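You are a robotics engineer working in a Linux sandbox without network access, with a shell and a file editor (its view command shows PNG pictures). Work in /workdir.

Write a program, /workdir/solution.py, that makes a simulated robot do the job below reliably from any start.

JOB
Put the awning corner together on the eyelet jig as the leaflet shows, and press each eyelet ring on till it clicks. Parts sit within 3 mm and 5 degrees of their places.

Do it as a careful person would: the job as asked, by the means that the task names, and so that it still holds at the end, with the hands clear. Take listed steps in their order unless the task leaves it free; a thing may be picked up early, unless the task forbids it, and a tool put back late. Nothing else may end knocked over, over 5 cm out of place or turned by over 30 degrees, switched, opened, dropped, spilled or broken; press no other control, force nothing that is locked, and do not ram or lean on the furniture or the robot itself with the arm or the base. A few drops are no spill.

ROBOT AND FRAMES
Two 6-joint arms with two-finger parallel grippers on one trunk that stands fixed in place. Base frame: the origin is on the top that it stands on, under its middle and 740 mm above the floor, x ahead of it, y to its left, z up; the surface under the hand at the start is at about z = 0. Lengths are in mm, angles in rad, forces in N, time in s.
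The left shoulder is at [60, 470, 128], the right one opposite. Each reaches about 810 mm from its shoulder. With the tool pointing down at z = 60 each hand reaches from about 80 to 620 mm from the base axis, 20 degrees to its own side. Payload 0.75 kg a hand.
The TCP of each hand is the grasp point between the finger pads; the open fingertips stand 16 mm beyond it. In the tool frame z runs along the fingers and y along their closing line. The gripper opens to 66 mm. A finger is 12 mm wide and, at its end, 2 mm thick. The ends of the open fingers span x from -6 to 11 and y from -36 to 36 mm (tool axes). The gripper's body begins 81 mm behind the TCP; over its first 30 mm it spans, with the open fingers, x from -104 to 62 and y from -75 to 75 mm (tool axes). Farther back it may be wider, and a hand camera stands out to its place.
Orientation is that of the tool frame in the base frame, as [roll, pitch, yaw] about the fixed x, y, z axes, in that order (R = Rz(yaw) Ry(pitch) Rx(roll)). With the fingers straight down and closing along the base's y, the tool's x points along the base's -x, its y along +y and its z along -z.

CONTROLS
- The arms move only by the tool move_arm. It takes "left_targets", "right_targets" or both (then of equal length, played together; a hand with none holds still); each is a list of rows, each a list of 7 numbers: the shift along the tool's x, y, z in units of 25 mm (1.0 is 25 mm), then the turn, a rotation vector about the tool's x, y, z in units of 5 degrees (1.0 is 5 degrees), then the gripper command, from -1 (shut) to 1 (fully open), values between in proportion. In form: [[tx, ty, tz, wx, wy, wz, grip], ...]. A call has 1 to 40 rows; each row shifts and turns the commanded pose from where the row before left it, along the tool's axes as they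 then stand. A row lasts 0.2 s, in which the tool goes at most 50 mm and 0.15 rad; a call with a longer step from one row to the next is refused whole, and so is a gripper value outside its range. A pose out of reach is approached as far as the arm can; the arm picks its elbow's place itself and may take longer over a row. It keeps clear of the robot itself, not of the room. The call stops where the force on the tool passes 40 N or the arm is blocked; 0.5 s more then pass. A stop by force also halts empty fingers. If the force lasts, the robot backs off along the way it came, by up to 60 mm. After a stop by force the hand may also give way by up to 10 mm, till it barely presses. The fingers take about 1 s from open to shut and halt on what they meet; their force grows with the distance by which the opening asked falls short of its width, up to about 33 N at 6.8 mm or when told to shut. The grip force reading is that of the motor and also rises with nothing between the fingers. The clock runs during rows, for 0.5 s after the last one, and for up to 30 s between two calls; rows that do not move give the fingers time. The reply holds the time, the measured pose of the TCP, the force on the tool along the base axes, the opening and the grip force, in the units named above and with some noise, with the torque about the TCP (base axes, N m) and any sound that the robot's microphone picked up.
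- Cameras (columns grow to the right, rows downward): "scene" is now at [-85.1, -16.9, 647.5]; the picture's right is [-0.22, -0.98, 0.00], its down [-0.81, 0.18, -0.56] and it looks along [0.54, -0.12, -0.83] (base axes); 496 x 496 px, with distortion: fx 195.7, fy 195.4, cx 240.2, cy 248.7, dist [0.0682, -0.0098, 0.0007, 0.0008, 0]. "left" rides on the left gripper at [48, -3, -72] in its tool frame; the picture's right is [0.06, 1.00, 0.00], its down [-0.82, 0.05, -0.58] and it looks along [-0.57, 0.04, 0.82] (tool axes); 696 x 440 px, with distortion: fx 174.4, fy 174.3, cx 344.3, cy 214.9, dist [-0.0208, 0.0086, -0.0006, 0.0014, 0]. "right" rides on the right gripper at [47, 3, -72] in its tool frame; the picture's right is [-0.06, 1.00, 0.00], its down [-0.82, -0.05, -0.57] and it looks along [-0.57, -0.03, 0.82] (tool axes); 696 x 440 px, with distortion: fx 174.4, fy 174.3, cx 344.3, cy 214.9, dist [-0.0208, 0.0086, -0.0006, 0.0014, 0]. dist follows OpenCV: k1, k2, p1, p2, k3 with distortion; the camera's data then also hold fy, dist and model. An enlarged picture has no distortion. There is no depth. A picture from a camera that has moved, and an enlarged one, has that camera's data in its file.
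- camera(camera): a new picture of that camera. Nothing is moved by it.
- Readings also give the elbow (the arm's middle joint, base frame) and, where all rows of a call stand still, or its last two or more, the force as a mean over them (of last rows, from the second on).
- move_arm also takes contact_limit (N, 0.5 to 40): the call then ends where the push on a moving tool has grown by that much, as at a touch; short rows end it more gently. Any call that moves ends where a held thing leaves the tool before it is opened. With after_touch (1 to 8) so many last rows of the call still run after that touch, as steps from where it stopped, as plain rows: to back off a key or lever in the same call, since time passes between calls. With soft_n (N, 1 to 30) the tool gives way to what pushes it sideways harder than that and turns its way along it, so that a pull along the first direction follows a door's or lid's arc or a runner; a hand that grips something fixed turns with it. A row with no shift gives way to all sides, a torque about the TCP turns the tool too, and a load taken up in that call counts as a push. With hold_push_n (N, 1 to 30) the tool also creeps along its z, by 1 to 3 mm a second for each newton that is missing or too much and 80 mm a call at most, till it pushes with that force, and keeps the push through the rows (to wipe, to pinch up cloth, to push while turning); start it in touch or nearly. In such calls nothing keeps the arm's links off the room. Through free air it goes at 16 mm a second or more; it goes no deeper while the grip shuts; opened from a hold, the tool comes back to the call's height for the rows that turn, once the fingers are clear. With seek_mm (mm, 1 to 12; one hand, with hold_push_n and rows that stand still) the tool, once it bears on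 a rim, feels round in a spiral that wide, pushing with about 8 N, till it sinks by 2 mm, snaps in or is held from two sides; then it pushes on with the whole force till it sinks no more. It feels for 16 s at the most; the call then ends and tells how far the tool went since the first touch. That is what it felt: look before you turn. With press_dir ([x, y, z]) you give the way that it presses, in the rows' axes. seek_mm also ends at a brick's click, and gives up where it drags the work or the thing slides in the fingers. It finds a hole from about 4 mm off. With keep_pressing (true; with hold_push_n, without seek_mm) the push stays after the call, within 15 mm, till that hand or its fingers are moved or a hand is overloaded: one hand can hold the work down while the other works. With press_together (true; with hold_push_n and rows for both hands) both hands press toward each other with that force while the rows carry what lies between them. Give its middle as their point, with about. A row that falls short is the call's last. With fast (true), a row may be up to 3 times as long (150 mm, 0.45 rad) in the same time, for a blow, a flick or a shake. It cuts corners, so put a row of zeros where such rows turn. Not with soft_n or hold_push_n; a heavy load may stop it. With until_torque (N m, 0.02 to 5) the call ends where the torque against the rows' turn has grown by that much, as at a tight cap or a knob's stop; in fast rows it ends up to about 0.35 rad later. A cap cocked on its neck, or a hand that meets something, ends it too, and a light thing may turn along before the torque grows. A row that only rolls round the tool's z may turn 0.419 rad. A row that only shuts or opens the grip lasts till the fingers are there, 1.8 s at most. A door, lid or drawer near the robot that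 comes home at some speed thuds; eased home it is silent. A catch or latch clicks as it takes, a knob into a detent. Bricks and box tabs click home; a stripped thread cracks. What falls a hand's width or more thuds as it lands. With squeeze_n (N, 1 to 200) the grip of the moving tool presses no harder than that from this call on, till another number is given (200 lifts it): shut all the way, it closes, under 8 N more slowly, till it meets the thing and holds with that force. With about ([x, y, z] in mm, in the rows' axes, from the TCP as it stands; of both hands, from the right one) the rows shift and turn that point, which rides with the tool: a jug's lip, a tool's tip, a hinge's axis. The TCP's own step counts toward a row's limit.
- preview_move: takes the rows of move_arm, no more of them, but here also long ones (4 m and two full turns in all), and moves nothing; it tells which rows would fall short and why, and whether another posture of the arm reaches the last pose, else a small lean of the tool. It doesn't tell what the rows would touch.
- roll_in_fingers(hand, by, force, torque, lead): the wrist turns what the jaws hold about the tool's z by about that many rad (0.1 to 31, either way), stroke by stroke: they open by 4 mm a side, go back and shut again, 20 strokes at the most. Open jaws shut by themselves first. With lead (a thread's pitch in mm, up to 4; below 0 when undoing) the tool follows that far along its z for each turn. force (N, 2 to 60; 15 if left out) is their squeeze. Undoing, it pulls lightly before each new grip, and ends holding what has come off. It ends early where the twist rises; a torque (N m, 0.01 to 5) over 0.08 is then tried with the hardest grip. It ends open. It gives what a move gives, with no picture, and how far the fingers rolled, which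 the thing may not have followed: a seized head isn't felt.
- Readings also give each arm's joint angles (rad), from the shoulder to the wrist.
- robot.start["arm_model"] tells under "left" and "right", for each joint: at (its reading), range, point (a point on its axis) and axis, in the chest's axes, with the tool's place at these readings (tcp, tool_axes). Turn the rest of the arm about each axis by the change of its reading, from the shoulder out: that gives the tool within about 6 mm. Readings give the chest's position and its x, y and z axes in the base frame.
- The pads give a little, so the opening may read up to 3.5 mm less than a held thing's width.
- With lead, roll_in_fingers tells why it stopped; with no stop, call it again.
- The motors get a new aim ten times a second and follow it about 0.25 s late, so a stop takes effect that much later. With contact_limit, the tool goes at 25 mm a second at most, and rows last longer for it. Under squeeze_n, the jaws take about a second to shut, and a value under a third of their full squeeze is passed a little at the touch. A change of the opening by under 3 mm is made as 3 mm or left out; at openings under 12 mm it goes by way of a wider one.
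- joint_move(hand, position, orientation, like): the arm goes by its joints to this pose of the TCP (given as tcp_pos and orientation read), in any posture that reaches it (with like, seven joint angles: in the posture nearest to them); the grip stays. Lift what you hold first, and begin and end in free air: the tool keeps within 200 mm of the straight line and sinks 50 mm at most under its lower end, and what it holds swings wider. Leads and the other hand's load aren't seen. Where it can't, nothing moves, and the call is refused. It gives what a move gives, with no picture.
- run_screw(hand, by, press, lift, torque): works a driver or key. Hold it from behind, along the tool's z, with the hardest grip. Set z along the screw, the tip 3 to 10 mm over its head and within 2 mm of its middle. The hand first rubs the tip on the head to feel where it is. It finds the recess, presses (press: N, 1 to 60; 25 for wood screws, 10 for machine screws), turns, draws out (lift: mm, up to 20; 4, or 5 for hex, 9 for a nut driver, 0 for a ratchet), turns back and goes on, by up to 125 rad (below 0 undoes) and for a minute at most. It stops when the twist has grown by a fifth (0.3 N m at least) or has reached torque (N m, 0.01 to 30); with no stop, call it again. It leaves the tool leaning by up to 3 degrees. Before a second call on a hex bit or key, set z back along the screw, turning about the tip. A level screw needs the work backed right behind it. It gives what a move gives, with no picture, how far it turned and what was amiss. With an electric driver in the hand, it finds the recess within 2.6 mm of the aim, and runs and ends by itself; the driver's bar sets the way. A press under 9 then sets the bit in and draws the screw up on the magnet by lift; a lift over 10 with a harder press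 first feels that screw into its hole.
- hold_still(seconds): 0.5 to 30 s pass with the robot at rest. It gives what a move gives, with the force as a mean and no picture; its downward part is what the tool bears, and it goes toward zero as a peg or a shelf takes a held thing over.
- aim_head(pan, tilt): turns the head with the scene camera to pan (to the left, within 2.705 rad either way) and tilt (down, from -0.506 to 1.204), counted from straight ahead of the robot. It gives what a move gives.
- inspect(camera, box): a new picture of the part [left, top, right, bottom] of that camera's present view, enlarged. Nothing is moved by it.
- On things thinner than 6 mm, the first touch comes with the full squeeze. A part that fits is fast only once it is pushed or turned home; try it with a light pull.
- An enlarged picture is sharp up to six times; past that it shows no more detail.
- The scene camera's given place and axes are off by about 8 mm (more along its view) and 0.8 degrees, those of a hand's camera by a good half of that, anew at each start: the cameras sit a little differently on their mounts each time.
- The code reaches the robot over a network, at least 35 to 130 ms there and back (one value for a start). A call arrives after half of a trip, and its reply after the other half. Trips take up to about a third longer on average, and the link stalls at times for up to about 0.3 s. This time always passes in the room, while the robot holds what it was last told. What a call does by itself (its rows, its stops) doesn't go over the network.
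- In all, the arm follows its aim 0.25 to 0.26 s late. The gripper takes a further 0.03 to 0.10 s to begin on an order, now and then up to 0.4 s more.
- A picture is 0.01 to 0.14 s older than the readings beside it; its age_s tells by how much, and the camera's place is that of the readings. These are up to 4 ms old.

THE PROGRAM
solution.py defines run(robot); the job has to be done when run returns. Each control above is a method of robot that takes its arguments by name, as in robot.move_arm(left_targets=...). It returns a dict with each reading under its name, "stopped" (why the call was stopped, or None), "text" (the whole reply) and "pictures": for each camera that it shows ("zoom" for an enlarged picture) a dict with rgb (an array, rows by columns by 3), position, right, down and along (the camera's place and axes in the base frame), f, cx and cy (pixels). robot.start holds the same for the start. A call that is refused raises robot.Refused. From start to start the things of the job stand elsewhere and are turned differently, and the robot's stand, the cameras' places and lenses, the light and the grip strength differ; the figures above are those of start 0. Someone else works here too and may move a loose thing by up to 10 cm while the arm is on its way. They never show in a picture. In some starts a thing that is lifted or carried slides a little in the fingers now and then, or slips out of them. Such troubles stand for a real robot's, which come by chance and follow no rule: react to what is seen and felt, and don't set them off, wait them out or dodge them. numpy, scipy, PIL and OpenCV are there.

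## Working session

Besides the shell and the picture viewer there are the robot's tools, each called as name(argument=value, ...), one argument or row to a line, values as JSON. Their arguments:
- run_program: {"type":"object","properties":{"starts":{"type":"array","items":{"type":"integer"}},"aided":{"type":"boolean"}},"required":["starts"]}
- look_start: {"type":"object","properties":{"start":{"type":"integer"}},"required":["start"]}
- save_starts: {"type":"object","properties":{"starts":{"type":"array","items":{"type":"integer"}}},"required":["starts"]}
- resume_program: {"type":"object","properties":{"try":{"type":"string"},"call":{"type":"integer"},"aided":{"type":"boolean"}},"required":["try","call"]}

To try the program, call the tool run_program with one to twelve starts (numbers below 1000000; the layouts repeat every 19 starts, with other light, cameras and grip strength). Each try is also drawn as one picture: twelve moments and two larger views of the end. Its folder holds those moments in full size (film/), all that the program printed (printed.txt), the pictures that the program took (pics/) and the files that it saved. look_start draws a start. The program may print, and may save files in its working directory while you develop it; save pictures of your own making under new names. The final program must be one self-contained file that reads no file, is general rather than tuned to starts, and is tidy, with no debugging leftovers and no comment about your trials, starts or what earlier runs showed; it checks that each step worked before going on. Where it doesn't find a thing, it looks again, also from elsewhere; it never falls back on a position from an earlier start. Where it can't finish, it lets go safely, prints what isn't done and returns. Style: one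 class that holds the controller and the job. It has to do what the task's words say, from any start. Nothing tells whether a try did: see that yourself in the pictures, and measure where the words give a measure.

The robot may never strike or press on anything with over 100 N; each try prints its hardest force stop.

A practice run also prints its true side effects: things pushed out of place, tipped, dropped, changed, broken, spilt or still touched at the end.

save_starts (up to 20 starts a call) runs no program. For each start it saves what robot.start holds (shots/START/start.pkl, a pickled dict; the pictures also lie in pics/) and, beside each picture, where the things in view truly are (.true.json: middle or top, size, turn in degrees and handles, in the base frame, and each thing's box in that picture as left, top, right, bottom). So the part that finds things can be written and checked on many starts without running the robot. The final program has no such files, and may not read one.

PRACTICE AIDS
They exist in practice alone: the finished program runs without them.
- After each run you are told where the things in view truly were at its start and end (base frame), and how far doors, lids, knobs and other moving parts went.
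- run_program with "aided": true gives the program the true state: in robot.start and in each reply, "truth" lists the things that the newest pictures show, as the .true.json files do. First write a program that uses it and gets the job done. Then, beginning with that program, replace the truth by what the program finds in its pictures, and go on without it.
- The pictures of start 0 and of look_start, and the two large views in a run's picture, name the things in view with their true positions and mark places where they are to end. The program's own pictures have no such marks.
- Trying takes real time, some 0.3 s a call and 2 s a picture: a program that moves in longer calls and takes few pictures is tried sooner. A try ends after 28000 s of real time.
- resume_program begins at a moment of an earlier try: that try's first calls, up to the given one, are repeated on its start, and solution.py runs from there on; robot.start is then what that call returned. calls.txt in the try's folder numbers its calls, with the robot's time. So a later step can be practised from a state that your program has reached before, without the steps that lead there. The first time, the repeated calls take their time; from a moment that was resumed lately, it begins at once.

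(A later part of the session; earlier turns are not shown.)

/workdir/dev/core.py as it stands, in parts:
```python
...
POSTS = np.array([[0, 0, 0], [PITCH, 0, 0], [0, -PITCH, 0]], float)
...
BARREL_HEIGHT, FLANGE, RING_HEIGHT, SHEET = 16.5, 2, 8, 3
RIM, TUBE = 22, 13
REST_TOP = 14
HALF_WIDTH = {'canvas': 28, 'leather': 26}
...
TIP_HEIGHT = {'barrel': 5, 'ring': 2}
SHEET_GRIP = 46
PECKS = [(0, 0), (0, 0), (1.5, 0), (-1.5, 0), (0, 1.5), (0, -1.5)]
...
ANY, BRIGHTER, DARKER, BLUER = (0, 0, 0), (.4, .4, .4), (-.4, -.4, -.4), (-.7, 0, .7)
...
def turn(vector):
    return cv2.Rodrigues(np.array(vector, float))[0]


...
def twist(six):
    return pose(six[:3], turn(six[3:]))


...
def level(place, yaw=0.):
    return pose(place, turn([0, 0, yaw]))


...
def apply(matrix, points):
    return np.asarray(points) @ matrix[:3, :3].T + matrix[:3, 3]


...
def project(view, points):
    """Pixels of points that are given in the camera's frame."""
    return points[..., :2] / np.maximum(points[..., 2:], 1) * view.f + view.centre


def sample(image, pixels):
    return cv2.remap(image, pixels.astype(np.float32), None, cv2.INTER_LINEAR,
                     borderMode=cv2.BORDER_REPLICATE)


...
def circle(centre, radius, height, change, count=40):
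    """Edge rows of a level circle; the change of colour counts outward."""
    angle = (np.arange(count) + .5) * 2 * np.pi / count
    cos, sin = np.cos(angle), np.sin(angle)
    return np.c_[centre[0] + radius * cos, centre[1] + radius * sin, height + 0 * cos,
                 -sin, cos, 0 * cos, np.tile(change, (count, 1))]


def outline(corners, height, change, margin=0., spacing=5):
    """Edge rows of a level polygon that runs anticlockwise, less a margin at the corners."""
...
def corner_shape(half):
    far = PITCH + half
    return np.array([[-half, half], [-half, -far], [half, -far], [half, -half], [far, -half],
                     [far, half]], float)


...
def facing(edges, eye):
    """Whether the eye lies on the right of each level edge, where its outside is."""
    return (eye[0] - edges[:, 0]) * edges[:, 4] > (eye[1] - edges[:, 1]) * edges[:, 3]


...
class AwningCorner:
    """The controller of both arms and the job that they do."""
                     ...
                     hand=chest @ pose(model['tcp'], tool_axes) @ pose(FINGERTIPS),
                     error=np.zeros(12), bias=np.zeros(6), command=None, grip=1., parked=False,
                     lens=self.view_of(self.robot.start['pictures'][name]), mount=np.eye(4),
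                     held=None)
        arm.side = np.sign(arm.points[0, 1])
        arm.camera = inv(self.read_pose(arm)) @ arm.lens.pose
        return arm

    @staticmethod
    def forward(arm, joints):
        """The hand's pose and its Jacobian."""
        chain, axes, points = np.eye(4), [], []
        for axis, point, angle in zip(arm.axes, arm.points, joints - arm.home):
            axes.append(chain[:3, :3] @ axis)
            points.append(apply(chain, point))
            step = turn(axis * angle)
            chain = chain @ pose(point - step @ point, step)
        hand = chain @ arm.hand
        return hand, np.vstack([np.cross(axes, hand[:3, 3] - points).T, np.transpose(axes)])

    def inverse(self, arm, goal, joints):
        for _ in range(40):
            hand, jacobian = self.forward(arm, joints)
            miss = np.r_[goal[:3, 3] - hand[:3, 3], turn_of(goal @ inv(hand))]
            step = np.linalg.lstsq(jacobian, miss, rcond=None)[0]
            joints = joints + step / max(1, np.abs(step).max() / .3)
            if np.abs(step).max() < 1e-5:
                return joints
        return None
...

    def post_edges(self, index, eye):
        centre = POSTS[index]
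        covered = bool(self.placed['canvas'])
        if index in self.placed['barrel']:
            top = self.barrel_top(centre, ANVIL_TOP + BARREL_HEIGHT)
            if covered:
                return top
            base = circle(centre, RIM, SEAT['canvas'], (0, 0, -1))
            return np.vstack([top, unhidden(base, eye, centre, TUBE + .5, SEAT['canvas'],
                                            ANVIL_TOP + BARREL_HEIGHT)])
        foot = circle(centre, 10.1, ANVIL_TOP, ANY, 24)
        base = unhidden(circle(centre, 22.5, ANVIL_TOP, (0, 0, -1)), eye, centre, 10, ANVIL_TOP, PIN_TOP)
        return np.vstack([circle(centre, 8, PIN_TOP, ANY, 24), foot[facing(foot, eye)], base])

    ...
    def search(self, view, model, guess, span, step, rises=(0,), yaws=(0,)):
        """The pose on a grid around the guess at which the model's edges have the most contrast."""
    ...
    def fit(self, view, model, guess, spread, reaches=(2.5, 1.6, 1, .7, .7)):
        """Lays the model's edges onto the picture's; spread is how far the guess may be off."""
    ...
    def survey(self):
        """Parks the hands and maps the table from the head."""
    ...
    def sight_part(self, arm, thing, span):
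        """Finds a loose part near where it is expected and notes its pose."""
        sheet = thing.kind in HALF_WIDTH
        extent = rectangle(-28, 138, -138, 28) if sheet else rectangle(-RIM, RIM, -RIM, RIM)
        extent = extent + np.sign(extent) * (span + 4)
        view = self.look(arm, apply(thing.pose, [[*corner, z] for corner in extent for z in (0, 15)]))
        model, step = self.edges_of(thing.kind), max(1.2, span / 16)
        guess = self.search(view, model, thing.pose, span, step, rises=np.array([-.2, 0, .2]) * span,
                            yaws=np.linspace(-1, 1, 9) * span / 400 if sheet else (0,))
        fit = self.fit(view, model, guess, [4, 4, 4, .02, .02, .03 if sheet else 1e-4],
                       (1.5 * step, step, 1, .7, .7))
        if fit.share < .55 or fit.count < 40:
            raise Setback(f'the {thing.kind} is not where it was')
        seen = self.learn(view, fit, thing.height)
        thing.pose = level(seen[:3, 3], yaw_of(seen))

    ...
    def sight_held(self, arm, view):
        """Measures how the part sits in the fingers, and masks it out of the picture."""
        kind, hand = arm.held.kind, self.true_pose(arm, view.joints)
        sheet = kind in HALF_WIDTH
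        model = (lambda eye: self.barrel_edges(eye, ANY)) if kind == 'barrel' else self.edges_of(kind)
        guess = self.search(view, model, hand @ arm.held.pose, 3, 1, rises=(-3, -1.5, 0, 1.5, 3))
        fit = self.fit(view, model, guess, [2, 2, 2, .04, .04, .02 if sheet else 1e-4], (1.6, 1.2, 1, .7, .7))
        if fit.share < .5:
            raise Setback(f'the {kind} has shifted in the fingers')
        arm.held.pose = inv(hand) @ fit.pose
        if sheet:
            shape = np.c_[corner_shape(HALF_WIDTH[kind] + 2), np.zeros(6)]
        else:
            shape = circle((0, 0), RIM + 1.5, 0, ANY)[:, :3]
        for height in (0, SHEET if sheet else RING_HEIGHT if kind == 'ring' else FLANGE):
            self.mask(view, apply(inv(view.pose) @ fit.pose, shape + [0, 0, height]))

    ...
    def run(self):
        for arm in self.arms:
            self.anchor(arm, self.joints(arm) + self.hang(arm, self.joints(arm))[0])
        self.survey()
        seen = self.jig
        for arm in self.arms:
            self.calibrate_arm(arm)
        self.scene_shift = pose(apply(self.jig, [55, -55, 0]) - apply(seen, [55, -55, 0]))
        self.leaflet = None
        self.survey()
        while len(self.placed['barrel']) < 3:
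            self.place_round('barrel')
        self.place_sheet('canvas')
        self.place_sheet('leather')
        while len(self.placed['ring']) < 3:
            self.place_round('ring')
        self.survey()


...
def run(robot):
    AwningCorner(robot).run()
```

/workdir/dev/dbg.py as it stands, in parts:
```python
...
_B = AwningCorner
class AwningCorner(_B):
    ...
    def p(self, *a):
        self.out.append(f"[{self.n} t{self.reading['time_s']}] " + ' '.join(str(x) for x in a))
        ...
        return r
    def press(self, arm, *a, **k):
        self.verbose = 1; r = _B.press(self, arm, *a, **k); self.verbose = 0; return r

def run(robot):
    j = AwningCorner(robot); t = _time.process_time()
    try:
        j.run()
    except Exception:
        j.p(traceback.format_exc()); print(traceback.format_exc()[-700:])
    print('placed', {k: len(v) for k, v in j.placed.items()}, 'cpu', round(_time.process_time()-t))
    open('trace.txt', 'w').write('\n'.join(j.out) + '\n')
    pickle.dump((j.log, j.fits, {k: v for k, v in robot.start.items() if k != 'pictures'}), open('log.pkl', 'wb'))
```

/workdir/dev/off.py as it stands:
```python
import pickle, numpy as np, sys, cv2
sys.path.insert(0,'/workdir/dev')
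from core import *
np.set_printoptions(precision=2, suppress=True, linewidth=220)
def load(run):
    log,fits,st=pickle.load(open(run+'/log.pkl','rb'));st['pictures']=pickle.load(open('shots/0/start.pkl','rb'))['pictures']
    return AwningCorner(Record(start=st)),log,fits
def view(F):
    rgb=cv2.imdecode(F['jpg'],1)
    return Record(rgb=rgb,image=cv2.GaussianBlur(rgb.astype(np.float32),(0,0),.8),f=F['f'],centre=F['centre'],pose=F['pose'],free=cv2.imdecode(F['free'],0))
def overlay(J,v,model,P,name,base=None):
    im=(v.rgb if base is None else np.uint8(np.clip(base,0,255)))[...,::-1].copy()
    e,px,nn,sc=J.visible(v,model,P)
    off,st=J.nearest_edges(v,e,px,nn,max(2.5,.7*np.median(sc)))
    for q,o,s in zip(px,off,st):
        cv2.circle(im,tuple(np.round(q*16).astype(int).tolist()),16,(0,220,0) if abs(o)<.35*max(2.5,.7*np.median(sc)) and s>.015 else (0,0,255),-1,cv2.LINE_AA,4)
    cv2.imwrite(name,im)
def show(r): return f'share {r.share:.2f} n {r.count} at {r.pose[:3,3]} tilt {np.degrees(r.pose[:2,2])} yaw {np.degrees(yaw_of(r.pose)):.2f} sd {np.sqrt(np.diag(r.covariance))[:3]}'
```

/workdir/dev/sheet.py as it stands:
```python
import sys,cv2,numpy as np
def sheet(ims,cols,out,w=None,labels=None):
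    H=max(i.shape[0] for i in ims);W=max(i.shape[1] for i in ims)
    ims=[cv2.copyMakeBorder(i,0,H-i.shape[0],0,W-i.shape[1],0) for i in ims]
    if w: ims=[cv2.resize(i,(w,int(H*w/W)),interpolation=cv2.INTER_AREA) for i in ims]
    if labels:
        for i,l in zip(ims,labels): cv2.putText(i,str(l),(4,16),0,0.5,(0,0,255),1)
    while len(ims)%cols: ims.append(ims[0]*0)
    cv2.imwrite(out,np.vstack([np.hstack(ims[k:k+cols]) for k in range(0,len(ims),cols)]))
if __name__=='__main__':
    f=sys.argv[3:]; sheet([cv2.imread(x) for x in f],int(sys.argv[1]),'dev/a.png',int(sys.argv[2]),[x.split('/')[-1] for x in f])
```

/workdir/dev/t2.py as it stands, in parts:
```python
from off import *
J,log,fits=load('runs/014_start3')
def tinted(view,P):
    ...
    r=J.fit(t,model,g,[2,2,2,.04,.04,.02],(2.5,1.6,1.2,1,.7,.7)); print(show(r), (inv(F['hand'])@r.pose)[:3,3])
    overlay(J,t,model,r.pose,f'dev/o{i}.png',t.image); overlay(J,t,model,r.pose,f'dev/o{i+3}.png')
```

View /workdir/dev/a.png

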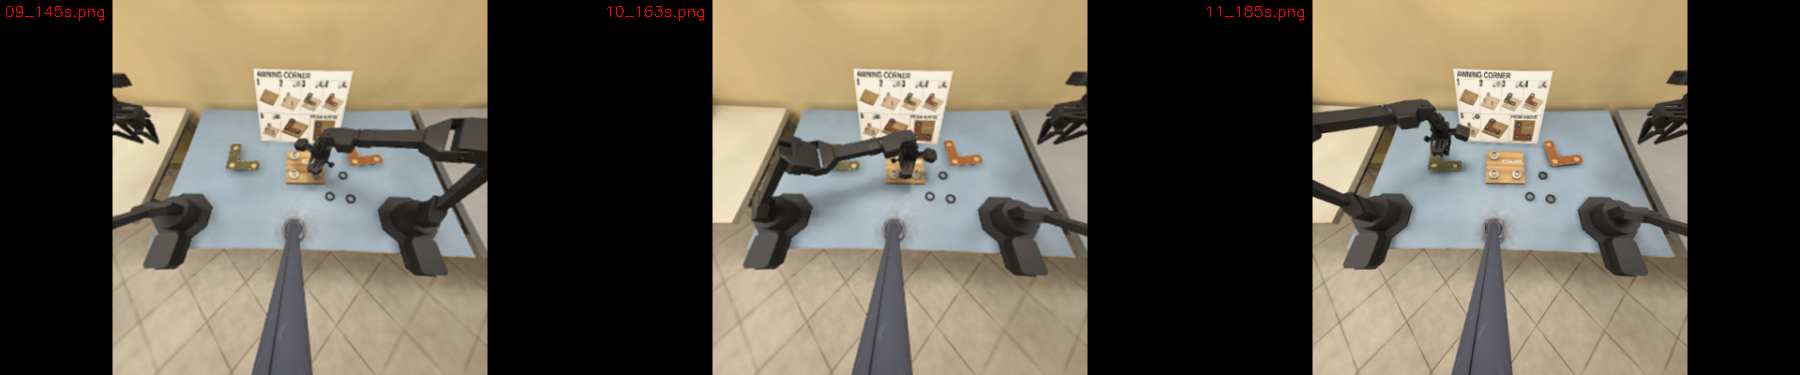

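```bash
cd /workdir; python3 dev/t2.py; python3 dev/sheet.py 2 696 dev/o1.png dev/o4.png dev/o2.png dev/o5.png
```

```text
share 0.82 n 138 at [321.41 321.22  10.8 ] tilt [-1.    0.59] yaw -0.29 sd [0.1  0.1  0.38] [48.8  -8.04 66.61]
share 0.71 n 115 at [321.52 320.67  12.25] tilt [-0.59  0.16] yaw -0.33 sd [0.07 0.09 0.23] [48.56 -2.08 25.7 ]
share 0.53 n 71 at [267.62   5.67  60.95] tilt [0.17 3.47] yaw -0.53 sd [0.07 0.08 0.24] [45.98  0.62 -0.33]
```

View /workdir/dev/a.png

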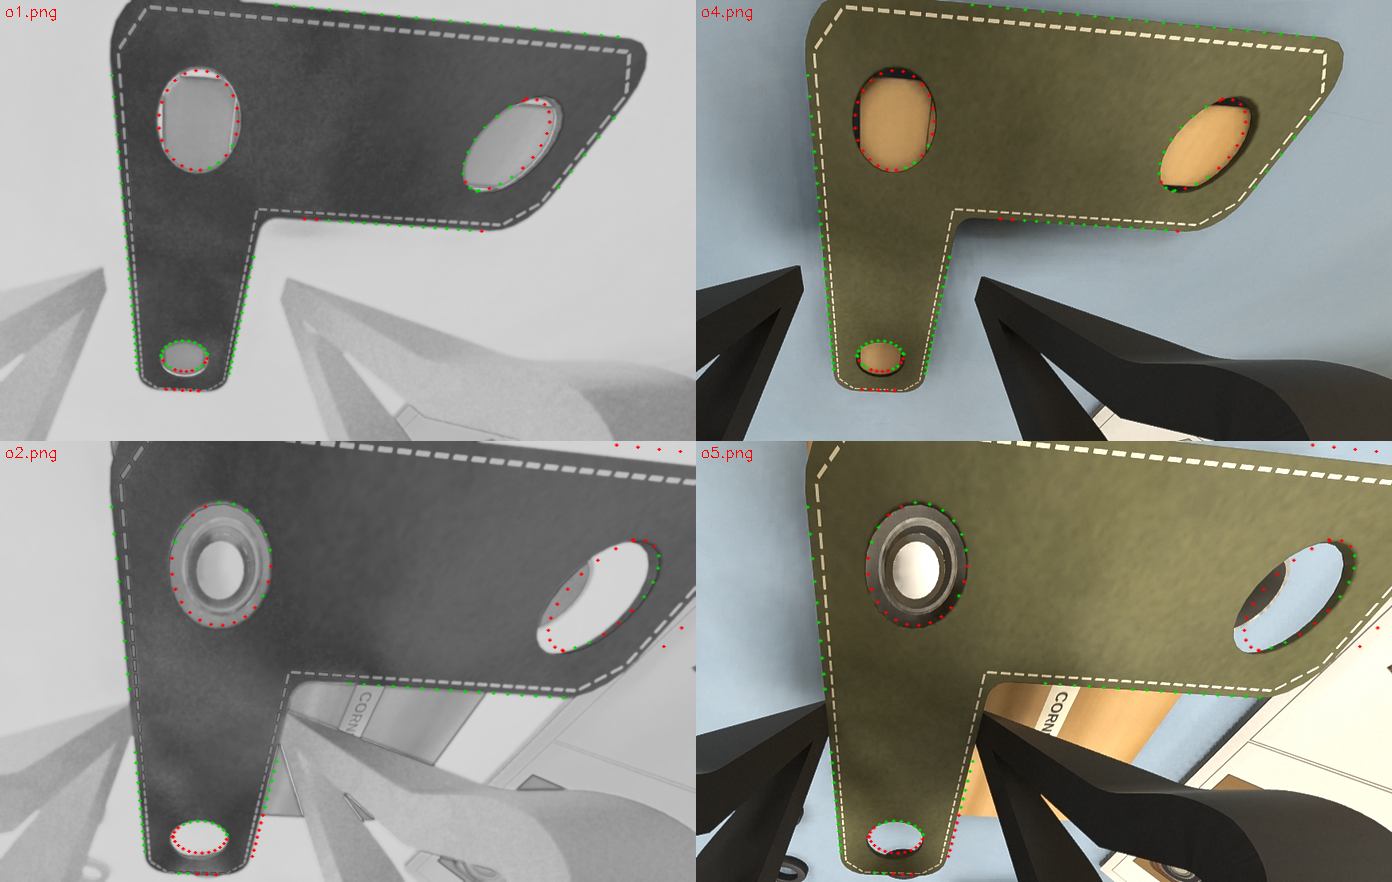

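```bash
cd /workdir; cat > dev/t3.py <<'E'
from off import *
from scipy.optimize import least_squares
J,log,fits=load('runs/014_start3')
def tinted(view,P):
    inner=np.array([[a,b,3] for a in range(24,90,8) for b in (-14,0,14)],float)
    inner=np.vstack([inner,inner@turn([0,0,np.pi/2])])
    px=project(view,apply(inv(view.pose)@P,inner))[None]
    colours=np.log(view.image+8)
    miss=colours-np.median(sample(colours,px)[sample(view.free,px)>0],0)
    grey=miss.mean(-1,keepdims=True)
    away=np.sqrt(((miss-grey)**2).sum(-1,keepdims=True)+.03*grey**2)
    return Record(**{**vars(view),'image':np.float32(np.repeat(60+180*np.tanh(away/.35),3,-1))})
def mk(half=28,R=13.8,T=3):
  def model(eye):
    border = outline(corner_shape(half), T, BRIGHTER, margin=15)
    holes = np.vstack([circle(post, R, T, DARKER, 24) for post in POSTS])
    border[facing(border, eye), 2] = 0
    holes[~facing(holes, eye), 2] = 0
    return np.vstack([border, holes])
  return model
if __name__=='__main__':
 for i,k in enumerate((21,22,23)):
    F=fits[k];v=view(F)
    g0=F['guess'] if k<23 else level([267.5,5.5,65],0)
    t=tinted(v,g0);res=[]
    for half in (27.5,28,28.5):
     for R in (13.8,14.3,14.8,15.3):
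      model=mk(half,R)
      for a,b in ([(0,0)] if k<23 else product((-.06,0,.06),repeat=2)):
        g=J.search(t,model,g0@twist([0,0,0,a,b,0]),4,1,rises=(-6,-3,0,3,6))
        r=J.fit(t,model,g,[2,2,2,.04,.04,.02],(2.5,1.6,1.2,1,.7,.7)); res.append((r.share,half,R,a,b,r))
    res.sort(key=lambda x:-x[0])
    for x in res[:4]: print(x[1:5],show(x[5]),(inv(F['hand'])@x[5].pose)[:3,3])
    x=res[0];overlay(J,t,mk(*x[1:3]),x[5].pose,f'dev/o{i}.png')
E
python3 dev/t3.py; python3 dev/sheet.py 2 696 dev/o1.png dev/o2.png
```

```text
(28, 14.3, 0, 0) share 0.83 n 140 at [321.6  321.03  11.69] tilt [-0.47  0.28] yaw -0.21 sd [0.09 0.09 0.38] [48.61 -7.84 65.72]
(28, 13.8, 0, 0) share 0.82 n 138 at [321.41 321.22  10.8 ] tilt [-1.    0.59] yaw -0.29 sd [0.1  0.1  0.38] [48.8  -8.04 66.61]
(27.5, 14.8, 0, 0) share 0.77 n 129 at [321.42 321.13  13.32] tilt [-0.53  0.  ] yaw -0.22 sd [0.08 0.09 0.36] [48.71 -8.01 64.09]
(27.5, 14.3, 0, 0) share 0.76 n 128 at [321.49 321.04  13.91] tilt [ 0.02 -0.29] yaw -0.18 sd [0.09 0.09 0.39] [48.62 -7.94 63.5 ]
(28, 14.3, 0, 0) share 0.75 n 121 at [321.73 320.38  13.18] tilt [-0.15 -0.21] yaw -0.22 sd [0.07 0.07 0.22] [48.27 -1.87 24.77]
(27.5, 13.8, 0, 0) share 0.72 n 116 at [321.42 320.52  14.51] tilt [ 0.12 -0.58] yaw -0.21 sd [0.07 0.09 0.28] [48.4  -2.16 23.43]
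(27.5, 14.3, 0, 0) share 0.72 n 116 at [321.53 320.51  14.55] tilt [-0.08 -0.5 ] yaw -0.25 sd [0.07 0.08 0.25] [48.38 -2.06 23.4 ]
(27.5, 14.8, 0, 0) share 0.72 n 116 at [321.45 320.67  13.94] tilt [-0.34 -0.03] yaw -0.29 sd [0.07 0.08 0.23] [48.55 -2.15 24.  ]
(27.5, 14.3, -0.06, 0.06) share 0.74 n 105 at [267.39   5.28  60.89] tilt [0.92 3.63] yaw -0.80 sd [0.06 0.07 0.2 ] [45.6   0.4  -0.27]
(27.5, 14.3, -0.06, 0) share 0.72 n 103 at [267.02   4.88  60.41] tilt [0.56 3.74] yaw -0.54 sd [0.06 0.08 0.2 ] [45.19  0.03  0.21]
(27.5, 14.3, 0, 0) share 0.71 n 101 at [267.03   4.86  60.47] tilt [0.59 3.68] yaw -0.54 sd [0.06 0.07 0.2 ] [45.17  0.04  0.15]
(27.5, 14.8, -0.06, 0) share 0.71 n 101 at [266.75   4.63  59.81] tilt [0.3  4.12] yaw -0.35 sd [0.06 0.08 0.21] [44.94 -0.23  0.81]
```

View /workdir/dev/a.png

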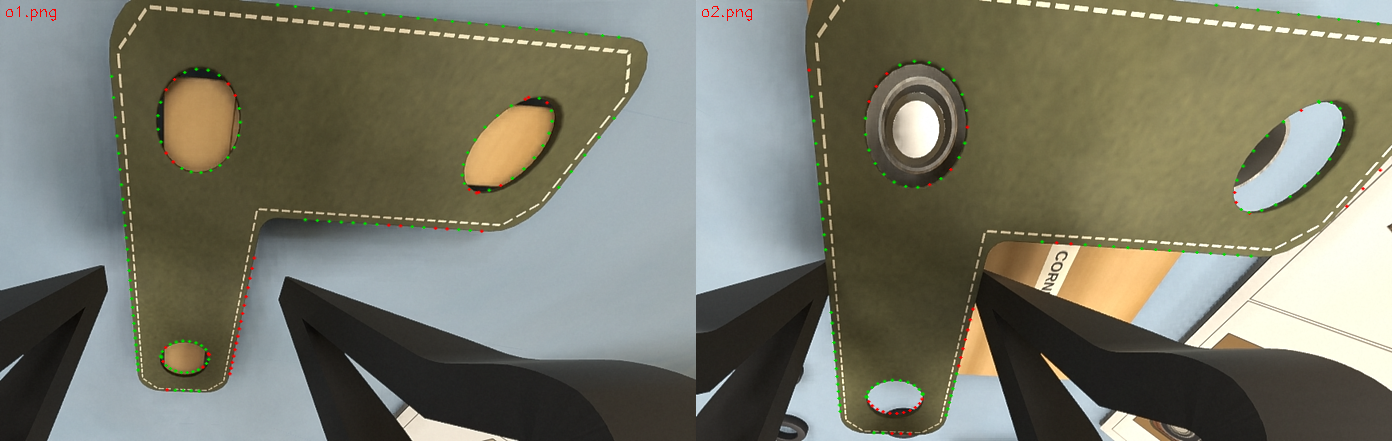

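```bash
cd /workdir; python3 - <<'E'
s=open('dev/core.py').read()
def rep(a,b,n=1):
    global s
    assert s.count(a)>=1,a
    s=s.replace(a,b)
a=s.index('    @staticmethod\n    def sheet_edges'); b=s.index('    def post_edges')
s=s[:a]+'''    @staticmethod
    def sheet_edges(kind, eye, outer=BRIGHTER, hole=DARKER):
        border = outline(corner_shape(HALF_WIDTH[kind]), SHEET, outer, margin=15)
        holes = np.vstack([circle(post, HOLE, SHEET, hole, 24) for post in POSTS])
        border[facing(border, eye), 2] = 0
        holes[~facing(holes, eye), 2] = 0
        return np.vstack([border, holes])

'''+s[b:]
rep('RIM, TUBE = 22, 13','RIM, TUBE, HOLE = 22, 13, 14.3')
rep('''    @staticmethod
    def mask(view, points):''','''    @staticmethod
    def tinted(view, sheet):
        """The picture redrawn dark wherever it has the colour of the sheet that lies about there."""
        leg = np.array([[along, across, SHEET] for along in range(24, 90, 8) for across in (-14, 0, 14)])
        pixels = project(view, apply(inv(view.pose) @ sheet, np.vstack([leg, leg @ turn([0, 0, np.pi / 2])])))
        colours = np.log(view.image + 8)
        miss = colours - np.median(sample(colours, pixels[None])[0], 0)
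        grey = miss.mean(-1, keepdims=True)
        away = np.sqrt(((miss - grey) ** 2).sum(-1, keepdims=True) + .03 * grey ** 2)
        return Record(**{**vars(view), 'image': np.repeat(60 + 180 * np.tanh(away / .35), 3, -1)})

    @staticmethod
    def mask(view, points):''')
rep('''        guess = self.search(view, model, thing.pose, span, step, rises=np.array([-.2, 0, .2]) * span,
                            yaws=np.linspace(-1, 1, 9) * span / 400 if sheet else (0,))
''','''        if sheet:
            view = self.tinted(view, thing.pose)
        guess = self.search(view, model, thing.pose, span, step, rises=np.array([-.2, 0, .2]) * span,
                            yaws=np.linspace(-1, 1, 9) * span / 400 if sheet else (0,))
''')
rep('''        guess = self.search(view, model, hand @ arm.held.pose, 3, 1, rises=(-3, -1.5, 0, 1.5, 3))
        fit = self.fit(view, model, guess, [2, 2, 2, .04, .04, .02 if sheet else 1e-4], (1.6, 1.2, 1, .7, .7))
''','''        guess = hand @ arm.held.pose
        seen = self.tinted(view, guess) if sheet else view
        guesses = [hand @ twist([0, 0, 0, 0, pitch, 0]) @ arm.held.pose for pitch in ((0, -.07, .07) if sheet else (0,))]
        fits = [self.fit(seen, model, self.search(seen, model, guess, 3, 1, rises=(-4.5, -3, -1.5, 0, 1.5, 3)),
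                         [2, 2, 2, .04, .04, .02 if sheet else 1e-4], (2.5 if sheet else 1.6, 1.6, 1.2, 1, .7, .7))
                for guess in guesses]
        fit = max(fits, key=lambda fit: fit.share)
''')
rep('SHEET_GRIP = 46','SHEET_GRIP = 41')
rep('''        self.survey()
        while len(self.placed['barrel']) < 3:
            self.place_round('barrel')
        self.place_sheet('canvas')
        self.place_sheet('leather')
        while len(self.placed['ring']) < 3:
            self.place_round('ring')
        self.survey()
''','''        self.survey()
        self.work()

    def work(self):
        while len(self.placed['barrel']) < 3:
            self.place_round('barrel')
        for kind in HALF_WIDTH:
            if not self.placed[kind]:
                self.place_sheet(kind)
        while len(self.placed['ring']) < 3:
            self.place_round('ring')
        self.survey()
''')
open('dev/core.py','w').write(s)
d=open('dev/dbg.py').read()
d=d.replace('''    def press(self, arm, *a, **k):''','''    states = {}
    def checkpoint(self):
        st = {k: v for k, v in vars(self).items() if k != 'robot'}
        st['reading'] = {k: v for k, v in st['reading'].items() if k != 'pictures'}
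        st = pickle.loads(pickle.dumps(st))
        for v in [a.lens for a in st['arms']] + [st['scene']]:
            v.rgb = v.rgb * 0; v.image = None
        import zlib; self.states[self.n] = zlib.compress(pickle.dumps(st)); self.p('CHECKPOINT', self.n)
    def place_round(self, *a):
        self.checkpoint(); return _B.place_round(self, *a)
    def place_sheet(self, *a):
        self.checkpoint(); return _B.place_sheet(self, *a)
    def press(self, arm, *a, **k):''')
d=d.replace('''    j = AwningCorner(robot); t = _time.process_time()
    try:
        j.run()
''','''    t = _time.process_time()
    if 'STATE' in globals():
        import zlib, base64
        j = AwningCorner.__new__(AwningCorner); vars(j).update(pickle.loads(zlib.decompress(base64.b64decode(STATE)))); j.robot = robot
    else:
        j = AwningCorner(robot)
    try:
        globals()['experiment'](j) if 'experiment' in globals() else j.work() if 'STATE' in globals() else j.run()
''')
d=d.replace('''    pickle.dump((j.log''','''    pickle.dump(j.states, open('states.pkl', 'wb'))
    pickle.dump((j.log''')
open('dev/dbg.py','w').write(d)
E
cat > dev/mk.py <<'E'
"""mk.py [RUN CALL [experiment.py]]: builds solution.py for tests"""
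import sys,pickle,base64
s=open('dev/core.py').read()+open('dev/dbg.py').read()
if len(sys.argv)>2:
    s+='\nSTATE = %r\n'%base64.b64encode(pickle.load(open(sys.argv[1]+'/states.pkl','rb'))[int(sys.argv[2])])
for f in sys.argv[3:]: s+='\n'+open(f).read()
open('solution.py','w').write(s)
E
python3 dev/mk.py; head -5 runs/014_start3/calls.txt
```

```text
1 0.8 s joint_move
2 1.5 s joint_move
3 3.5 s move_arm
4 6.9 s move_arm
5 8.1 s aim_head
```

run_program(
  starts=[3,5],
)

```text
start 3: the program ran to its end; ended at 300 s after 202 calls; force stops 0; side effects: cp ring2 is still touched; picture: runs/015_start3/film.png
truly, at the start (base frame, mm): canvas corner patch middle [372.0, 265.0, 16.0], turned -90.0 degrees; leather wear strip middle [412.0, -350.0, 16.0], turned -82.0 degrees; eyelet barrel middle [207.0, 223.0, 9.0], turned 93.0 degrees; eyelet barrel middle [177.0, 2.0, 9.0], turned -39.0 degrees; eyelet barrel middle [222.0, 95.0, 9.0], turned 86.0 degrees; eyelet ring middle [160.0, -165.0, 4.0], turned -50.0 degrees; eyelet ring middle [150.0, -258.0, 4.0], turned 118.0 degrees; eyelet ring middle [273.0, -239.0, 4.0], turned -57.0 degrees; batten rest middle [373.0, 263.0, 7.0], turned -90.0 degrees; leaflet middle [577.0, -22.0, 133.0], turned -92.0 degrees; batten rest middle [413.0, -351.0, 7.0], turned -82.0 degrees
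truly, at the end (base frame, mm): canvas corner patch middle [317.0, -51.0, 34.0], turned -90.0 degrees; leather wear strip middle [317.0, -51.0, 37.0], turned -90.0 degrees; eyelet barrel middle [372.0, 5.0, 39.0], turned 106.0 degrees; eyelet barrel middle [262.0, -105.0, 39.0], turned -15.0 degrees; eyelet barrel middle [262.0, 5.0, 39.0], turned 85.0 degrees; eyelet ring middle [262.0, 5.0, 43.0], turned -57.0 degrees; eyelet ring middle [262.0, -105.0, 43.0], turned 107.0 degrees; eyelet ring middle [127.0, -10.0, 24.0], turned -24.0 degrees; batten rest middle [414.0, -351.0, 7.0], turned -82.0 degrees; batten rest middle [373.0, 264.0, 7.0], turned -90.0 degrees; leaflet middle [577.0, -22.0, 133.0], turned -92.0 degrees
 hand = pose([*miss, 0]) @ self.aim_round(arm, index, upright)
                              ~~~~~~~~~~~~~~^^^^^^^^^^^^^^^^^^^^^
  File "solution.py", line 984, in aim_round
    self.travel(arm, aside, aside[2, 3], pace=25)
    ~~~~~~~~~~~^^^^^^^^^^^^^^^^^^^^^^^^^^^^^^^^^^
  File "solution.py", line 378, in travel
    self.move(arm, *(kept or [goal]), pace=pace, rest=2)
    ~~~~~~~~~^^^^^^^^^^^^^^^^^^^^^^^^^^^^^^^^^^^^^^^^^^^
  File "solution.py", line 351, in move
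    self.glide(arm, self.path(arm, goals, pace), rest)
                    ~~~~~~~~~^^^^^^^^^^^^^^^^^^
  File "solution.py", line 337, in path
    raise Setback('a pose is out of reach')
<run_path>.Setback: a pose is out of reach

placed {'barrel': 3, 'canvas': 1, 'leather': 1, 'ring': 2} cpu 18

start 5: the program ran to its end; ended at 104 s after 69 calls; force stops 0; side effects: none; picture: runs/015_start5/film.png
truly, at the start (base frame, mm): canvas corner patch middle [312.0, 208.0, 16.0], turned -78.0 degrees; leather wear strip middle [334.0, -445.0, 16.0], turned -79.0 degrees; eyelet barrel middle [154.0, 56.0, 9.0], turned 40.0 degrees; eyelet barrel middle [133.0, -83.0, 9.0], turned -105.0 degrees; eyelet barrel middle [406.0, -14.0, 9.0], turned -104.0 degrees; eyelet ring middle [266.0, -269.0, 4.0], turned -170.0 degrees; eyelet ring middle [103.0, -266.0, 4.0], turned -156.0 degrees; eyelet ring middle [353.0, -264.0, 4.0], turned 140.0 degrees; batten rest middle [314.0, 207.0, 7.0], turned -78.0 degrees; leaflet middle [568.0, -120.0, 133.0], turned -89.0 degrees; batten rest middle [336.0, -447.0, 7.0], turned -79.0 degrees
truly, at the end (base frame, mm): canvas corner patch middle [312.0, 208.0, 16.0], turned -78.0 degrees; leather wear strip middle [334.0, -445.0, 16.0], turned -79.0 degrees; eyelet barrel middle [212.0, -45.0, 39.0], turned 31.0 degrees; eyelet barrel middle [213.0, -155.0, 39.0], turned -54.0 degrees; eyelet barrel middle [401.0, 38.0, 9.0], turned -106.0 degrees; eyelet ring middle [266.0, -269.0, 4.0], turned -170.0 degrees; eyelet ring middle [103.0, -266.0, 4.0], turned -156.0 degrees; eyelet ring middle [353.0, -264.0, 4.0], turned 140.0 degrees; leaflet middle [568.0, -120.0, 133.0], turned -89.0 degrees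; batten rest middle [314.0, 207.0, 7.0], turned -78.0 degrees; batten rest middle [336.0, -447.0, 7.0], turned -79.0 degrees
line 1177, in place_round
    self.checkpoint(); return _B.place_round(self, *a)
                              ~~~~~~~~~~~~~~^^^^^^^^^^
  File "solution.py", line 1043, in place_round
    self.take(arm, thing, inv(thing.pose) @ hand)
    ~~~~~~~~~^^^^^^^^^^^^^^^^^^^^^^^^^^^^^^^^^^^^
  File "solution.py", line 1156, in take
    _B.take(self, arm, thing, grasp); self.p('  took', self.state(arm))
    ~~~~~~~^^^^^^^^^^^^^^^^^^^^^^^^^
  File "solution.py", line 921, in take
    self.sight_part(arm, thing, 8)
    ~~~~~~~~~~~~~~~^^^^^^^^^^^^^^^
  File "solution.py", line 909, in sight_part
    raise Setback(f'the {thing.kind} is not where it was')
<run_path>.Setback: the barrel is not where it was

placed {'barrel': 2, 'canvas': 0, 'leather': 0, 'ring': 0} cpu 11
```

```bash
cd /workdir; grep -v "learn\|hold " runs/015_start3/trace.txt | cut -c1-200 | awk '/TAKE canvas/{f=1} f' | head -120; grep -v "learn\|hold " runs/015_start5/trace.txt | cut -c1-200 | tail -26 | head -8
```

```text
[86 t131.6] TAKE canvas left [326.44 317.46  14.  ] yaw -90 lean [0. 0.]
[88 t135.3]  fit22 sight_part share 0.79 n 133 at [321.44 321.45  11.51] tilt [-0.63  0.22] yaw -0.28 d [-0.51 -0.51 -2.49]
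[90 t137.4]  fit23 sight_part share 0.74 n 124 at [322.57 320.39  13.31] tilt [-0.13 -0.28] yaw -0.28 d [ 0.27 -0.58 -0.36]
[91 t138.6]   settle 0 from [-0.86 -0.14 -0.07] to [-0.86 -0.14 -0.07] [0.14 0.04 0.1 ] bias [ 2.  1. -4. -1.  1.  2.]
[92 t140.2]   settle 0 from [-0.15 -0.27 -0.67] to [-0.15 -0.27 -0.67] [ 0.09 -0.05  0.03] bias [ 3.  2. -4. -2.  0.  4.]
[95 t143.6]   took left at [322.15 279.43  27.96] tilt [0.19 0.01] F [-0.3, 0.3, -1.4] gap 55.4 18.1
[97 t148.0]  fit24 sight_held share 0.60 n 87 at [267.8    4.38  64.21] tilt [-0.65  0.38] yaw -0.2 d [-0.72 -0.15 -0.81]
[97 t148.0]  fit25 sight_held share 0.60 n 87 at [267.8    4.39  64.18] tilt [-0.66  0.4 ] yaw -0.2 d [-0.73 -0.63 -0.95]
[97 t148.0]  fit26 sight_held share 0.59 n 86 at [267.75   4.36  64.33] tilt [-0.61  0.03] yaw -0.2 d [ 1.24  0.19 -2.06]
[97 t148.0]   held [40.84  0.28 -4.55] change [ 0.28 -0.16 -0.81] [-0.46 -0.87  0.  ]
[98 t149.6]   settle 0 from [0.01 0.03 1.61] to [0.01 0.03 1.61] [ 0.12  0.1  -0.06] bias [ 1. -0. -4. -1.  0.  2.]
[99 t151.7] LOWER short 0.5 of 14.5 side [ 0.75 -1.46] left at [269.02 -36.81  28.29] tilt [-0.82  0.21] F [-2.1, 1.2, 4.4] gap 55.4 18.5
[102 t155.0] CHECKPOINT 102
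[105 t163.1]  fit27 sight_jig share 0.79 n 176 at [269.36   5.27   0.95] tilt [ 0.6  -0.08] yaw -0.33 d [-1.15 -0.31  0.95]
[105 t163.1] TAKE leather right [ 346.22 -303.51   14.  ] yaw 98 lean [0. 0.]
[107 t166.7]  fit28 sight_part share 0.67 n 81 at [ 354.95 -302.39   11.9 ] tilt [-1.85 -0.62] yaw 7.82 d [-0.18 -0.14 -2.1 ]
[109 t168.6]  fit29 sight_part share 0.69 n 67 at [ 359.07 -302.42   14.13] tilt [ 1.74 -0.08] yaw 7.42 d [ 0.9  -0.09 -0.72]
[110 t169.7]   settle 0 from [ 0.36 -0.18  0.1 ] to [ 0.36 -0.18  0.1 ] [ 0.13 -0.02  0.04] bias [-1.  3. -6.  1.  2. -3.]
[111 t171.3]   settle 0 from [-1.    0.2  -1.05] to [-1.    0.2  -1.05] [-0.12 -0.14  0.12] bias [ 0.  3. -4. -0. -0. -2.]
[114 t174.9]   took right at [ 366.45 -343.52   27.73] tilt [-0.08 -0.05] F [0.0, -1.4, -2.5] gap 51.4 19.2
[116 t179.3]  fit30 sight_held share 0.65 n 53 at [273.83  10.19  61.72] tilt [1.6  0.75] yaw -0.12 d [ 0.68  0.51 -1.18]
[116 t179.3]  fit31 sight_held share 0.55 n 47 at [276.02   9.33  59.76] tilt [-0.52 -1.74] yaw -0.4 d [-0.11  0.95 -1.54]
[116 t179.3]  fit32 sight_held share 0.44 n 35 at [273.75  10.58  61.98] tilt [1.29 2.08] yaw -0.72 d [ 1.62 -0.58  0.66]
[116 t179.3]   held [-43.28  -0.69  -5.8 ] change [0.69 1.52 0.33] [-0.38  1.05  0.04]
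[117 t180.9]   settle 0 from [-0.13 -0.11  1.56] to [-0.13 -0.11  1.56] [0.04 0.07 0.07] bias [-0. -1. -2. -1.  0. -2.]
[118 t182.8] LOWER short 6.15 of 11.5 side [-0.18  0.33] right at [272.87 -34.68  35.77] tilt [1.   0.53] F [-0.4, -1.7, 14.8] gap 51.4 19.0
[121 t186.1] CHECKPOINT 121
[121 t186.1] TAKE ring right [ 149.79 -254.05    0.  ] yaw 67 lean [0. 0.]
[123 t189.6]  fit33 sight_part share 0.87 n 87 at [ 159.08 -251.82   -0.3 ] tilt [0.37 0.34] yaw -0.0 d [ 0.29 -0.01 -0.3 ]
[125 t191.1]  fit34 sight_part share 0.81 n 81 at [ 159.21 -251.75    0.28] tilt [0.18 0.58] yaw 0.01 d [-0.18 -0.34 -1.26]
[126 t192.4]   settle 0 from [-0.2  -0.1   0.51] to [-0.2  -0.1   0.51] [ 0.03  0.1  -0.  ] bias [-3.  1. -3.  1.  0. -6.]
[129 t196.3]   settle 2 from [-1.49  0.22  0.2 ] to [-0.72 -0.02 -0.26] [ 0.09  0.01 -0.01] bias [-0.  0. -3.  2. -1. -3.]
[132 t200.2]   took right at [ 160.04 -250.92   22.77] tilt [-0.08  0.1 ] F [-0.6, -0.4, -1.6] gap 42.0 33.1
[134 t203.5]  fit35 sight_held share 0.67 n 57 at [290.4  -74.56  67.04] tilt [-0.23  0.47] yaw -7.62 d [-0.47 -1.    1.96]
[134 t203.5]   held [-0.23 -0.25  1.92] change [0.67 0.95 0.46] [-0.38 -0.34 -0.  ]
[134 t203.5]  fit36 sight_post share 0.66 n 53 at [ 272.9  -100.96   41.29] tilt [-0. -0.] yaw -0.18 d [ 0.04 -0.24  0.09]
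[137 t207.9]   settle 2 from [-0.35 -1.04 -1.37] to [0.56 0.15 0.36] [ 0.16 -0.27 -0.32] bias [ 0.  0. -2. -0. -3. -1.]
[138 t209.8] LOWER short 1.64 of 8.5 side [0.18 1.16] right at [272.74 -99.88  41.65] tilt [0.15 0.33] F [0.1, 0.2, 10.2] gap 42.0 32.8
[139 t211.4]      right at [272.8  -99.76  41.66] tilt [0.24 0.48] F [0.9, 0.3, 13.9] gap 42.0 32.5 [0.41, 0.64, 13.79]
[140 t212.9]      right at [272.7  -99.76  41.56] tilt [0.24 0.48] F [0.5, -0.4, 18.3] gap 42.0 32.8 [0.25, -0.01, 17.6]
[141 t214.5]    TEXT move_arm ['heard: snap'] None
[141 t214.5]      right at [ 272.22 -100.26   39.56] tilt [0.25 0.47] F [1.8, 1.9, 22.8] gap 41.8 31.7 [1.11, 1.91, 21.68]
[142 t216.0]      right at [ 272.41 -100.04   38.97] tilt [0.39 0.66] F [1.0, 1.5, 29.3] gap 41.8 31.8 [1.27, 2.06, 28.53]
[143 t217.6]      right at [ 272.42 -100.08   38.83] tilt [0.48 0.6 ] F [1.1, 2.9, 37.5] gap 41.6 31.4 [0.8, 2.13, 36.78]
[144 t219.1]      right at [272.66 -99.82  38.61] tilt [0.61 0.59] F [1.1, 2.8, -0.5] gap 41.6 31.5 None
[147 t222.4] CHECKPOINT 147
[147 t222.4] TAKE ring right [ 159.87 -161.32    0.  ] yaw 72 lean [0. 0.]
[149 t225.0]  fit37 sight_part share 0.88 n 88 at [ 170.29 -158.32   -0.84] tilt [0.44 0.25] yaw -0.0 d [-0.83 -1.51  6.36]
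[151 t226.5]  fit38 sight_part share 0.82 n 82 at [ 170.01 -158.49   -0.14] tilt [0.19 0.7 ] yaw 0.01 d [-0.48 -0.43  0.58]
[152 t227.6]   settle 0 from [-0.72 -0.91  0.17] to [-0.72 -0.91  0.17] [-0.24  0.12  0.06] bias [ 1. -0. -2. -0.  0. -1.]
[153 t229.1]   settle 0 from [-0.54  0.03 -0.28] to [-0.54  0.03 -0.28] [ 0.08 -0.02  0.18] bias [ 1. -0. -1. -0. -0. -1.]
[156 t232.9]   took right at [ 170.31 -159.31   21.2 ] tilt [-0.04 -0.07] F [0.8, -0.9, -2.7] gap 42.8 33.1
[158 t236.3]  fit39 sight_held share 0.72 n 62 at [288.6   35.93  67.92] tilt [-0.22  0.55] yaw -6.05 d [-0.66 -0.38  0.38]
[158 t236.3]   held [-0.66 -0.19  1.7 ] change [0.38 0.55 0.38] [-0.36 -0.23 -0.  ]
[158 t236.3]  fit40 sight_post share 0.70 n 56 at [274.03   8.74  40.83] tilt [-0.  0.] yaw -0.17 d [-0.28  0.1  -0.37]
[163 t243.0]   settle 4 from [0.93 1.25 4.09] to [-0.01  0.57  1.1 ] [-0.03  0.01 -0.03] bias [ 1.  2. -7. -1.  4. -1.]
[164 t244.8] LOWER short 1.82 of 8.5 side [-0.09  0.81] right at [273.49   9.03  41.15] tilt [0.15 0.35] F [1.7, 1.6, 10.6] gap 42.8 33.2
[165 t246.3]      right at [273.39   8.73  41.25] tilt [0.15 0.35] F [-0.4, 0.3, 10.2] gap 42.8 33.3 [0.46, 1.47, 11.22]
[166 t247.9]      right at [273.42   8.71  41.11] tilt [0.28 0.35] F [0.6, -0.6, 16.6] gap 42.8 33.1 [0.0, 0.49, 16.35]
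[167 t249.4]    TEXT move_arm ['heard: snap'] None
[167 t249.4]      right at [273.28   8.96  40.02] tilt [0.39 0.54] F [1.4, 5.5, 21.8] gap 42.8 33.0 [1.83, 4.03, 22.78]
[168 t251.0]      right at [273.38   8.65  39.02] tilt [0.36 0.49] F [2.4, 4.2, 24.8] gap 42.8 33.4 [1.99, 3.95, 23.98]
[169 t252.5]      right at [273.3    8.5   38.47] tilt [0.52 0.42] F [0.8, 2.8, 32.9] gap 42.8 33.1 [1.04, 3.44, 31.0]
[170 t254.1]      right at [273.32   9.    38.17] tilt [0.52 0.42] F [0.1, 2.5, -1.4] gap 42.8 33.3 None
[173 t257.5] CHECKPOINT 173
[173 t257.5] TAKE ring right [ 272.77 -237.92    0.  ] yaw 47 lean [0. 0.]
[175 t260.8]  fit41 sight_part share 0.87 n 87 at [ 284.04 -234.33   -0.36] tilt [0.4  0.32] yaw -0.0 d [-2.23 -0.9   6.84]
[177 t262.3]  fit42 sight_part share 0.80 n 80 at [ 283.88 -234.36    0.22] tilt [0.32 0.56] yaw -0.0 d [-0.32 -0.13  0.53]
[178 t263.5]   settle 0 from [-0.91 -0.2  -0.82] to [-0.91 -0.2  -0.82] [-0.14  0.09 -0.13] bias [-1.  1. -3. -1.  3. -4.]
[179 t265.1]   settle 0 from [-0.25 -0.12 -0.48] to [-0.25 -0.12 -0.48] [-0.1  -0.04  0.07] bias [-0.  1. -3. -1.  3. -3.]
[182 t269.1]   took right at [ 282.23 -236.06   21.08] tilt [-0.53 -0.4 ] F [-0.2, -0.1, -2.0] gap 41.6 32.7
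[188 t279.1]   settle 4 from [0.19 0.96 0.32] to [ 0.08 -1.14 -0.17] [-0.18 -0.21  0.14] bias [-1.  2. -6. -1.  2. -2.]
[189 t280.6] LOWER short -1.24 of 3 side [-0.04  1.98] right at [137.96  -2.02   0.76] tilt [-0.12  0.34] F [0.2, 1.1, 6.0] gap 41.6 33.2
[192 t283.9] CHECKPOINT 192
[192 t283.9] TAKE ring left [138.  -4.   0.] yaw -33 lean [0. 0.]
[195 t292.1]  fit43 sight_part share 0.84 n 84 at [139.85  -9.34  -1.26] tilt [ 0.59 -0.24] yaw 0.0 d [-0.4   1.41  5.94]
[197 t293.6]  fit44 sight_part share 0.79 n 79 at [139.72  -9.44  -0.28] tilt [ 0.66 -0.02] yaw 0.0 d [-0.04  0.98  0.83]
[198 t294.6]   settle 0 from [ 0.23  1.21 -1.83] to [ 0.23  1.21 -1.83] [ 0.41  0.24 -0.08] bias [-4.  3. -7.  3.  3. -4.]
[199 t296.2]   settle 0 from [ 0.16  0.96 -0.19] to [ 0.16  0.96 -0.19] [ 0.14 -0.23 -0.07] bias [-3.  2. -6.  1.  3. -3.]
[202 t300.1]   took left at [139.95 -10.44  21.55] tilt [-0.17 -0.21] F [-0.2, -0.2, -1.9] gap 42.4 32.8
[202 t300.1] Traceback (most recent call last):
  File "solution.py", line 1191, in run
    globals()['experiment'](j) if 'experiment' in globals() else j.work() if 'STATE' in globals() else j.run()
                                                                                                       ~~~~~^^
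  File "solution.py", line 1086, in run
    self.work()
    ~~~~~~~~~^^
  File "solution.py", line 1095, in work
    self.place_round('ring')
    ~~~~~~~~~~~~~~~~^^^^^^^^
  File "solution.py", line 1177, in place_round
    self.checkpoint(); return _B.place_round(self, *a)
                              ~~~~~~~~~~~~~~^^^^^^^^^^
  File "solution.py", line 1047, in place_round
    self.fit_round(arm, index)
    ~~~~~~~~~~~~~~^^^^^^^^^^^^
  File "solution.py", line 1011, in fit_round
    hand = pose([*miss, 0]) @ self.aim_round(arm, index, upright)
                              ~~~~~~~~~~~~~~^^^^^^^^^^^^^^^^^^^^^
  File "solution.py", line 984, in aim_round
    self.travel(arm, aside, aside[2, 3], pace=25)
    ~~~~~~~~~~~^^^^^^^^^^^^^^^^^^^^^^^^^^^^^^^^^^
  File "solution.py", line 378, in travel
    self.move(arm, *(kept or [goal]), pace=pace, rest=2)
    ~~~~~~~~~^^^^^^^^^^^^^^^^^^^^^^^^^^^^^^^^^^^^^^^^^^^
  File "solution.py", line 351, in move
    self.glide(arm, self.path(arm, goals, pace), rest)
                    ~~~~~~~~~^^^^^^^^^^^^^^^^^^
  File "solution.py", line 337, in path
    raise Setback('a pose is out of reach')
<run_path>.Setback: a pose is out of reach

[69 t103.4] Traceback (most recent call last):
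  File "solution.py", line 1191, in run
    globals()['experiment'](j) if 'experiment' in globals() else j.work() if 'STATE' in globals() else j.run()
                                                                                                       ~~~~~^^
  File "solution.py", line 1086, in run
    self.work()
    ~~~~~~~~~^^
  File "solution.py", line 1090, in work
```

```bash
cd /workdir; R=runs/015_start3; python3 dev/sheet.py 3 600 $R/fit024.jpg $R/fit027.jpg $R/fit028.jpg $R/fit029.jpg $R/fit030.jpg $R/fit034.jpg $R/fit035.jpg $R/fit036.jpg $R/fit040.jpg; grep -v "learn\|hold " runs/015_start5/trace.txt | cut -c1-200 | grep -B7 Traceback; grep SURVEY runs/015_start5/trace.txt | tail -1
```

```text
[56 t83.9]  fit16 sight_post share 0.91 n 53 at [206.29 -45.21  41.41] tilt [ 0.   -0.05] yaw -1.37 d [ 0.07 -0.    0.21]
[61 t90.8]   settle 4 from [ 0.57 -1.02 -1.16] to [ 0.06  0.17 -0.38] [0.15 0.01 0.16] bias [-1. -4.  3.  2. -1. -3.]
[62 t93.0] LOWER short 0.14 of 11.200000000000003 side [ 0.6  -0.15] right at [206.94 -44.74  34.57] tilt [-0.17 -0.22] F [-0.5, 0.3, 7.9] gap 24.6 17.7
[65 t96.5] CHECKPOINT 65
[65 t96.5] TAKE barrel right [401.92 -15.99   0.  ] yaw -179 lean [0. 0.]
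[67 t101.9]  fit17 sight_part share 0.94 n 131 at [399.61 -13.63   1.64] tilt [ 0.18 -0.02] yaw 0.0 d [-0.06  0.11  1.64]
[69 t103.4]  fit18 sight_part share 0.03 n 4 at [392.28  -6.63   3.58] tilt [ 0.01 -0.03] yaw 0.07 d [-1.62  1.07  1.  ]
[69 t103.4] Traceback (most recent call last):
[26 t41.2] SURVEY [211.95 -43.05] namespace(foot=np.float64(466.0), low=np.int64(-334), high=np.int64(90)) [('canvas', [247.0, 242.0], 0.83), ('leather', [267.0, -395.0], 0.77), ('ring', [350.0, -260.0], 0.99), ('ring', [265.0, -266.0], 0.98), ('ring', [106.0, -262.0], 0.95), ('barrel', [136.0, -85.0], 1.19), ('barrel', [156.0, 53.0], 1.19), ('barrel', [402.0, -16.0], 1.09)]
```

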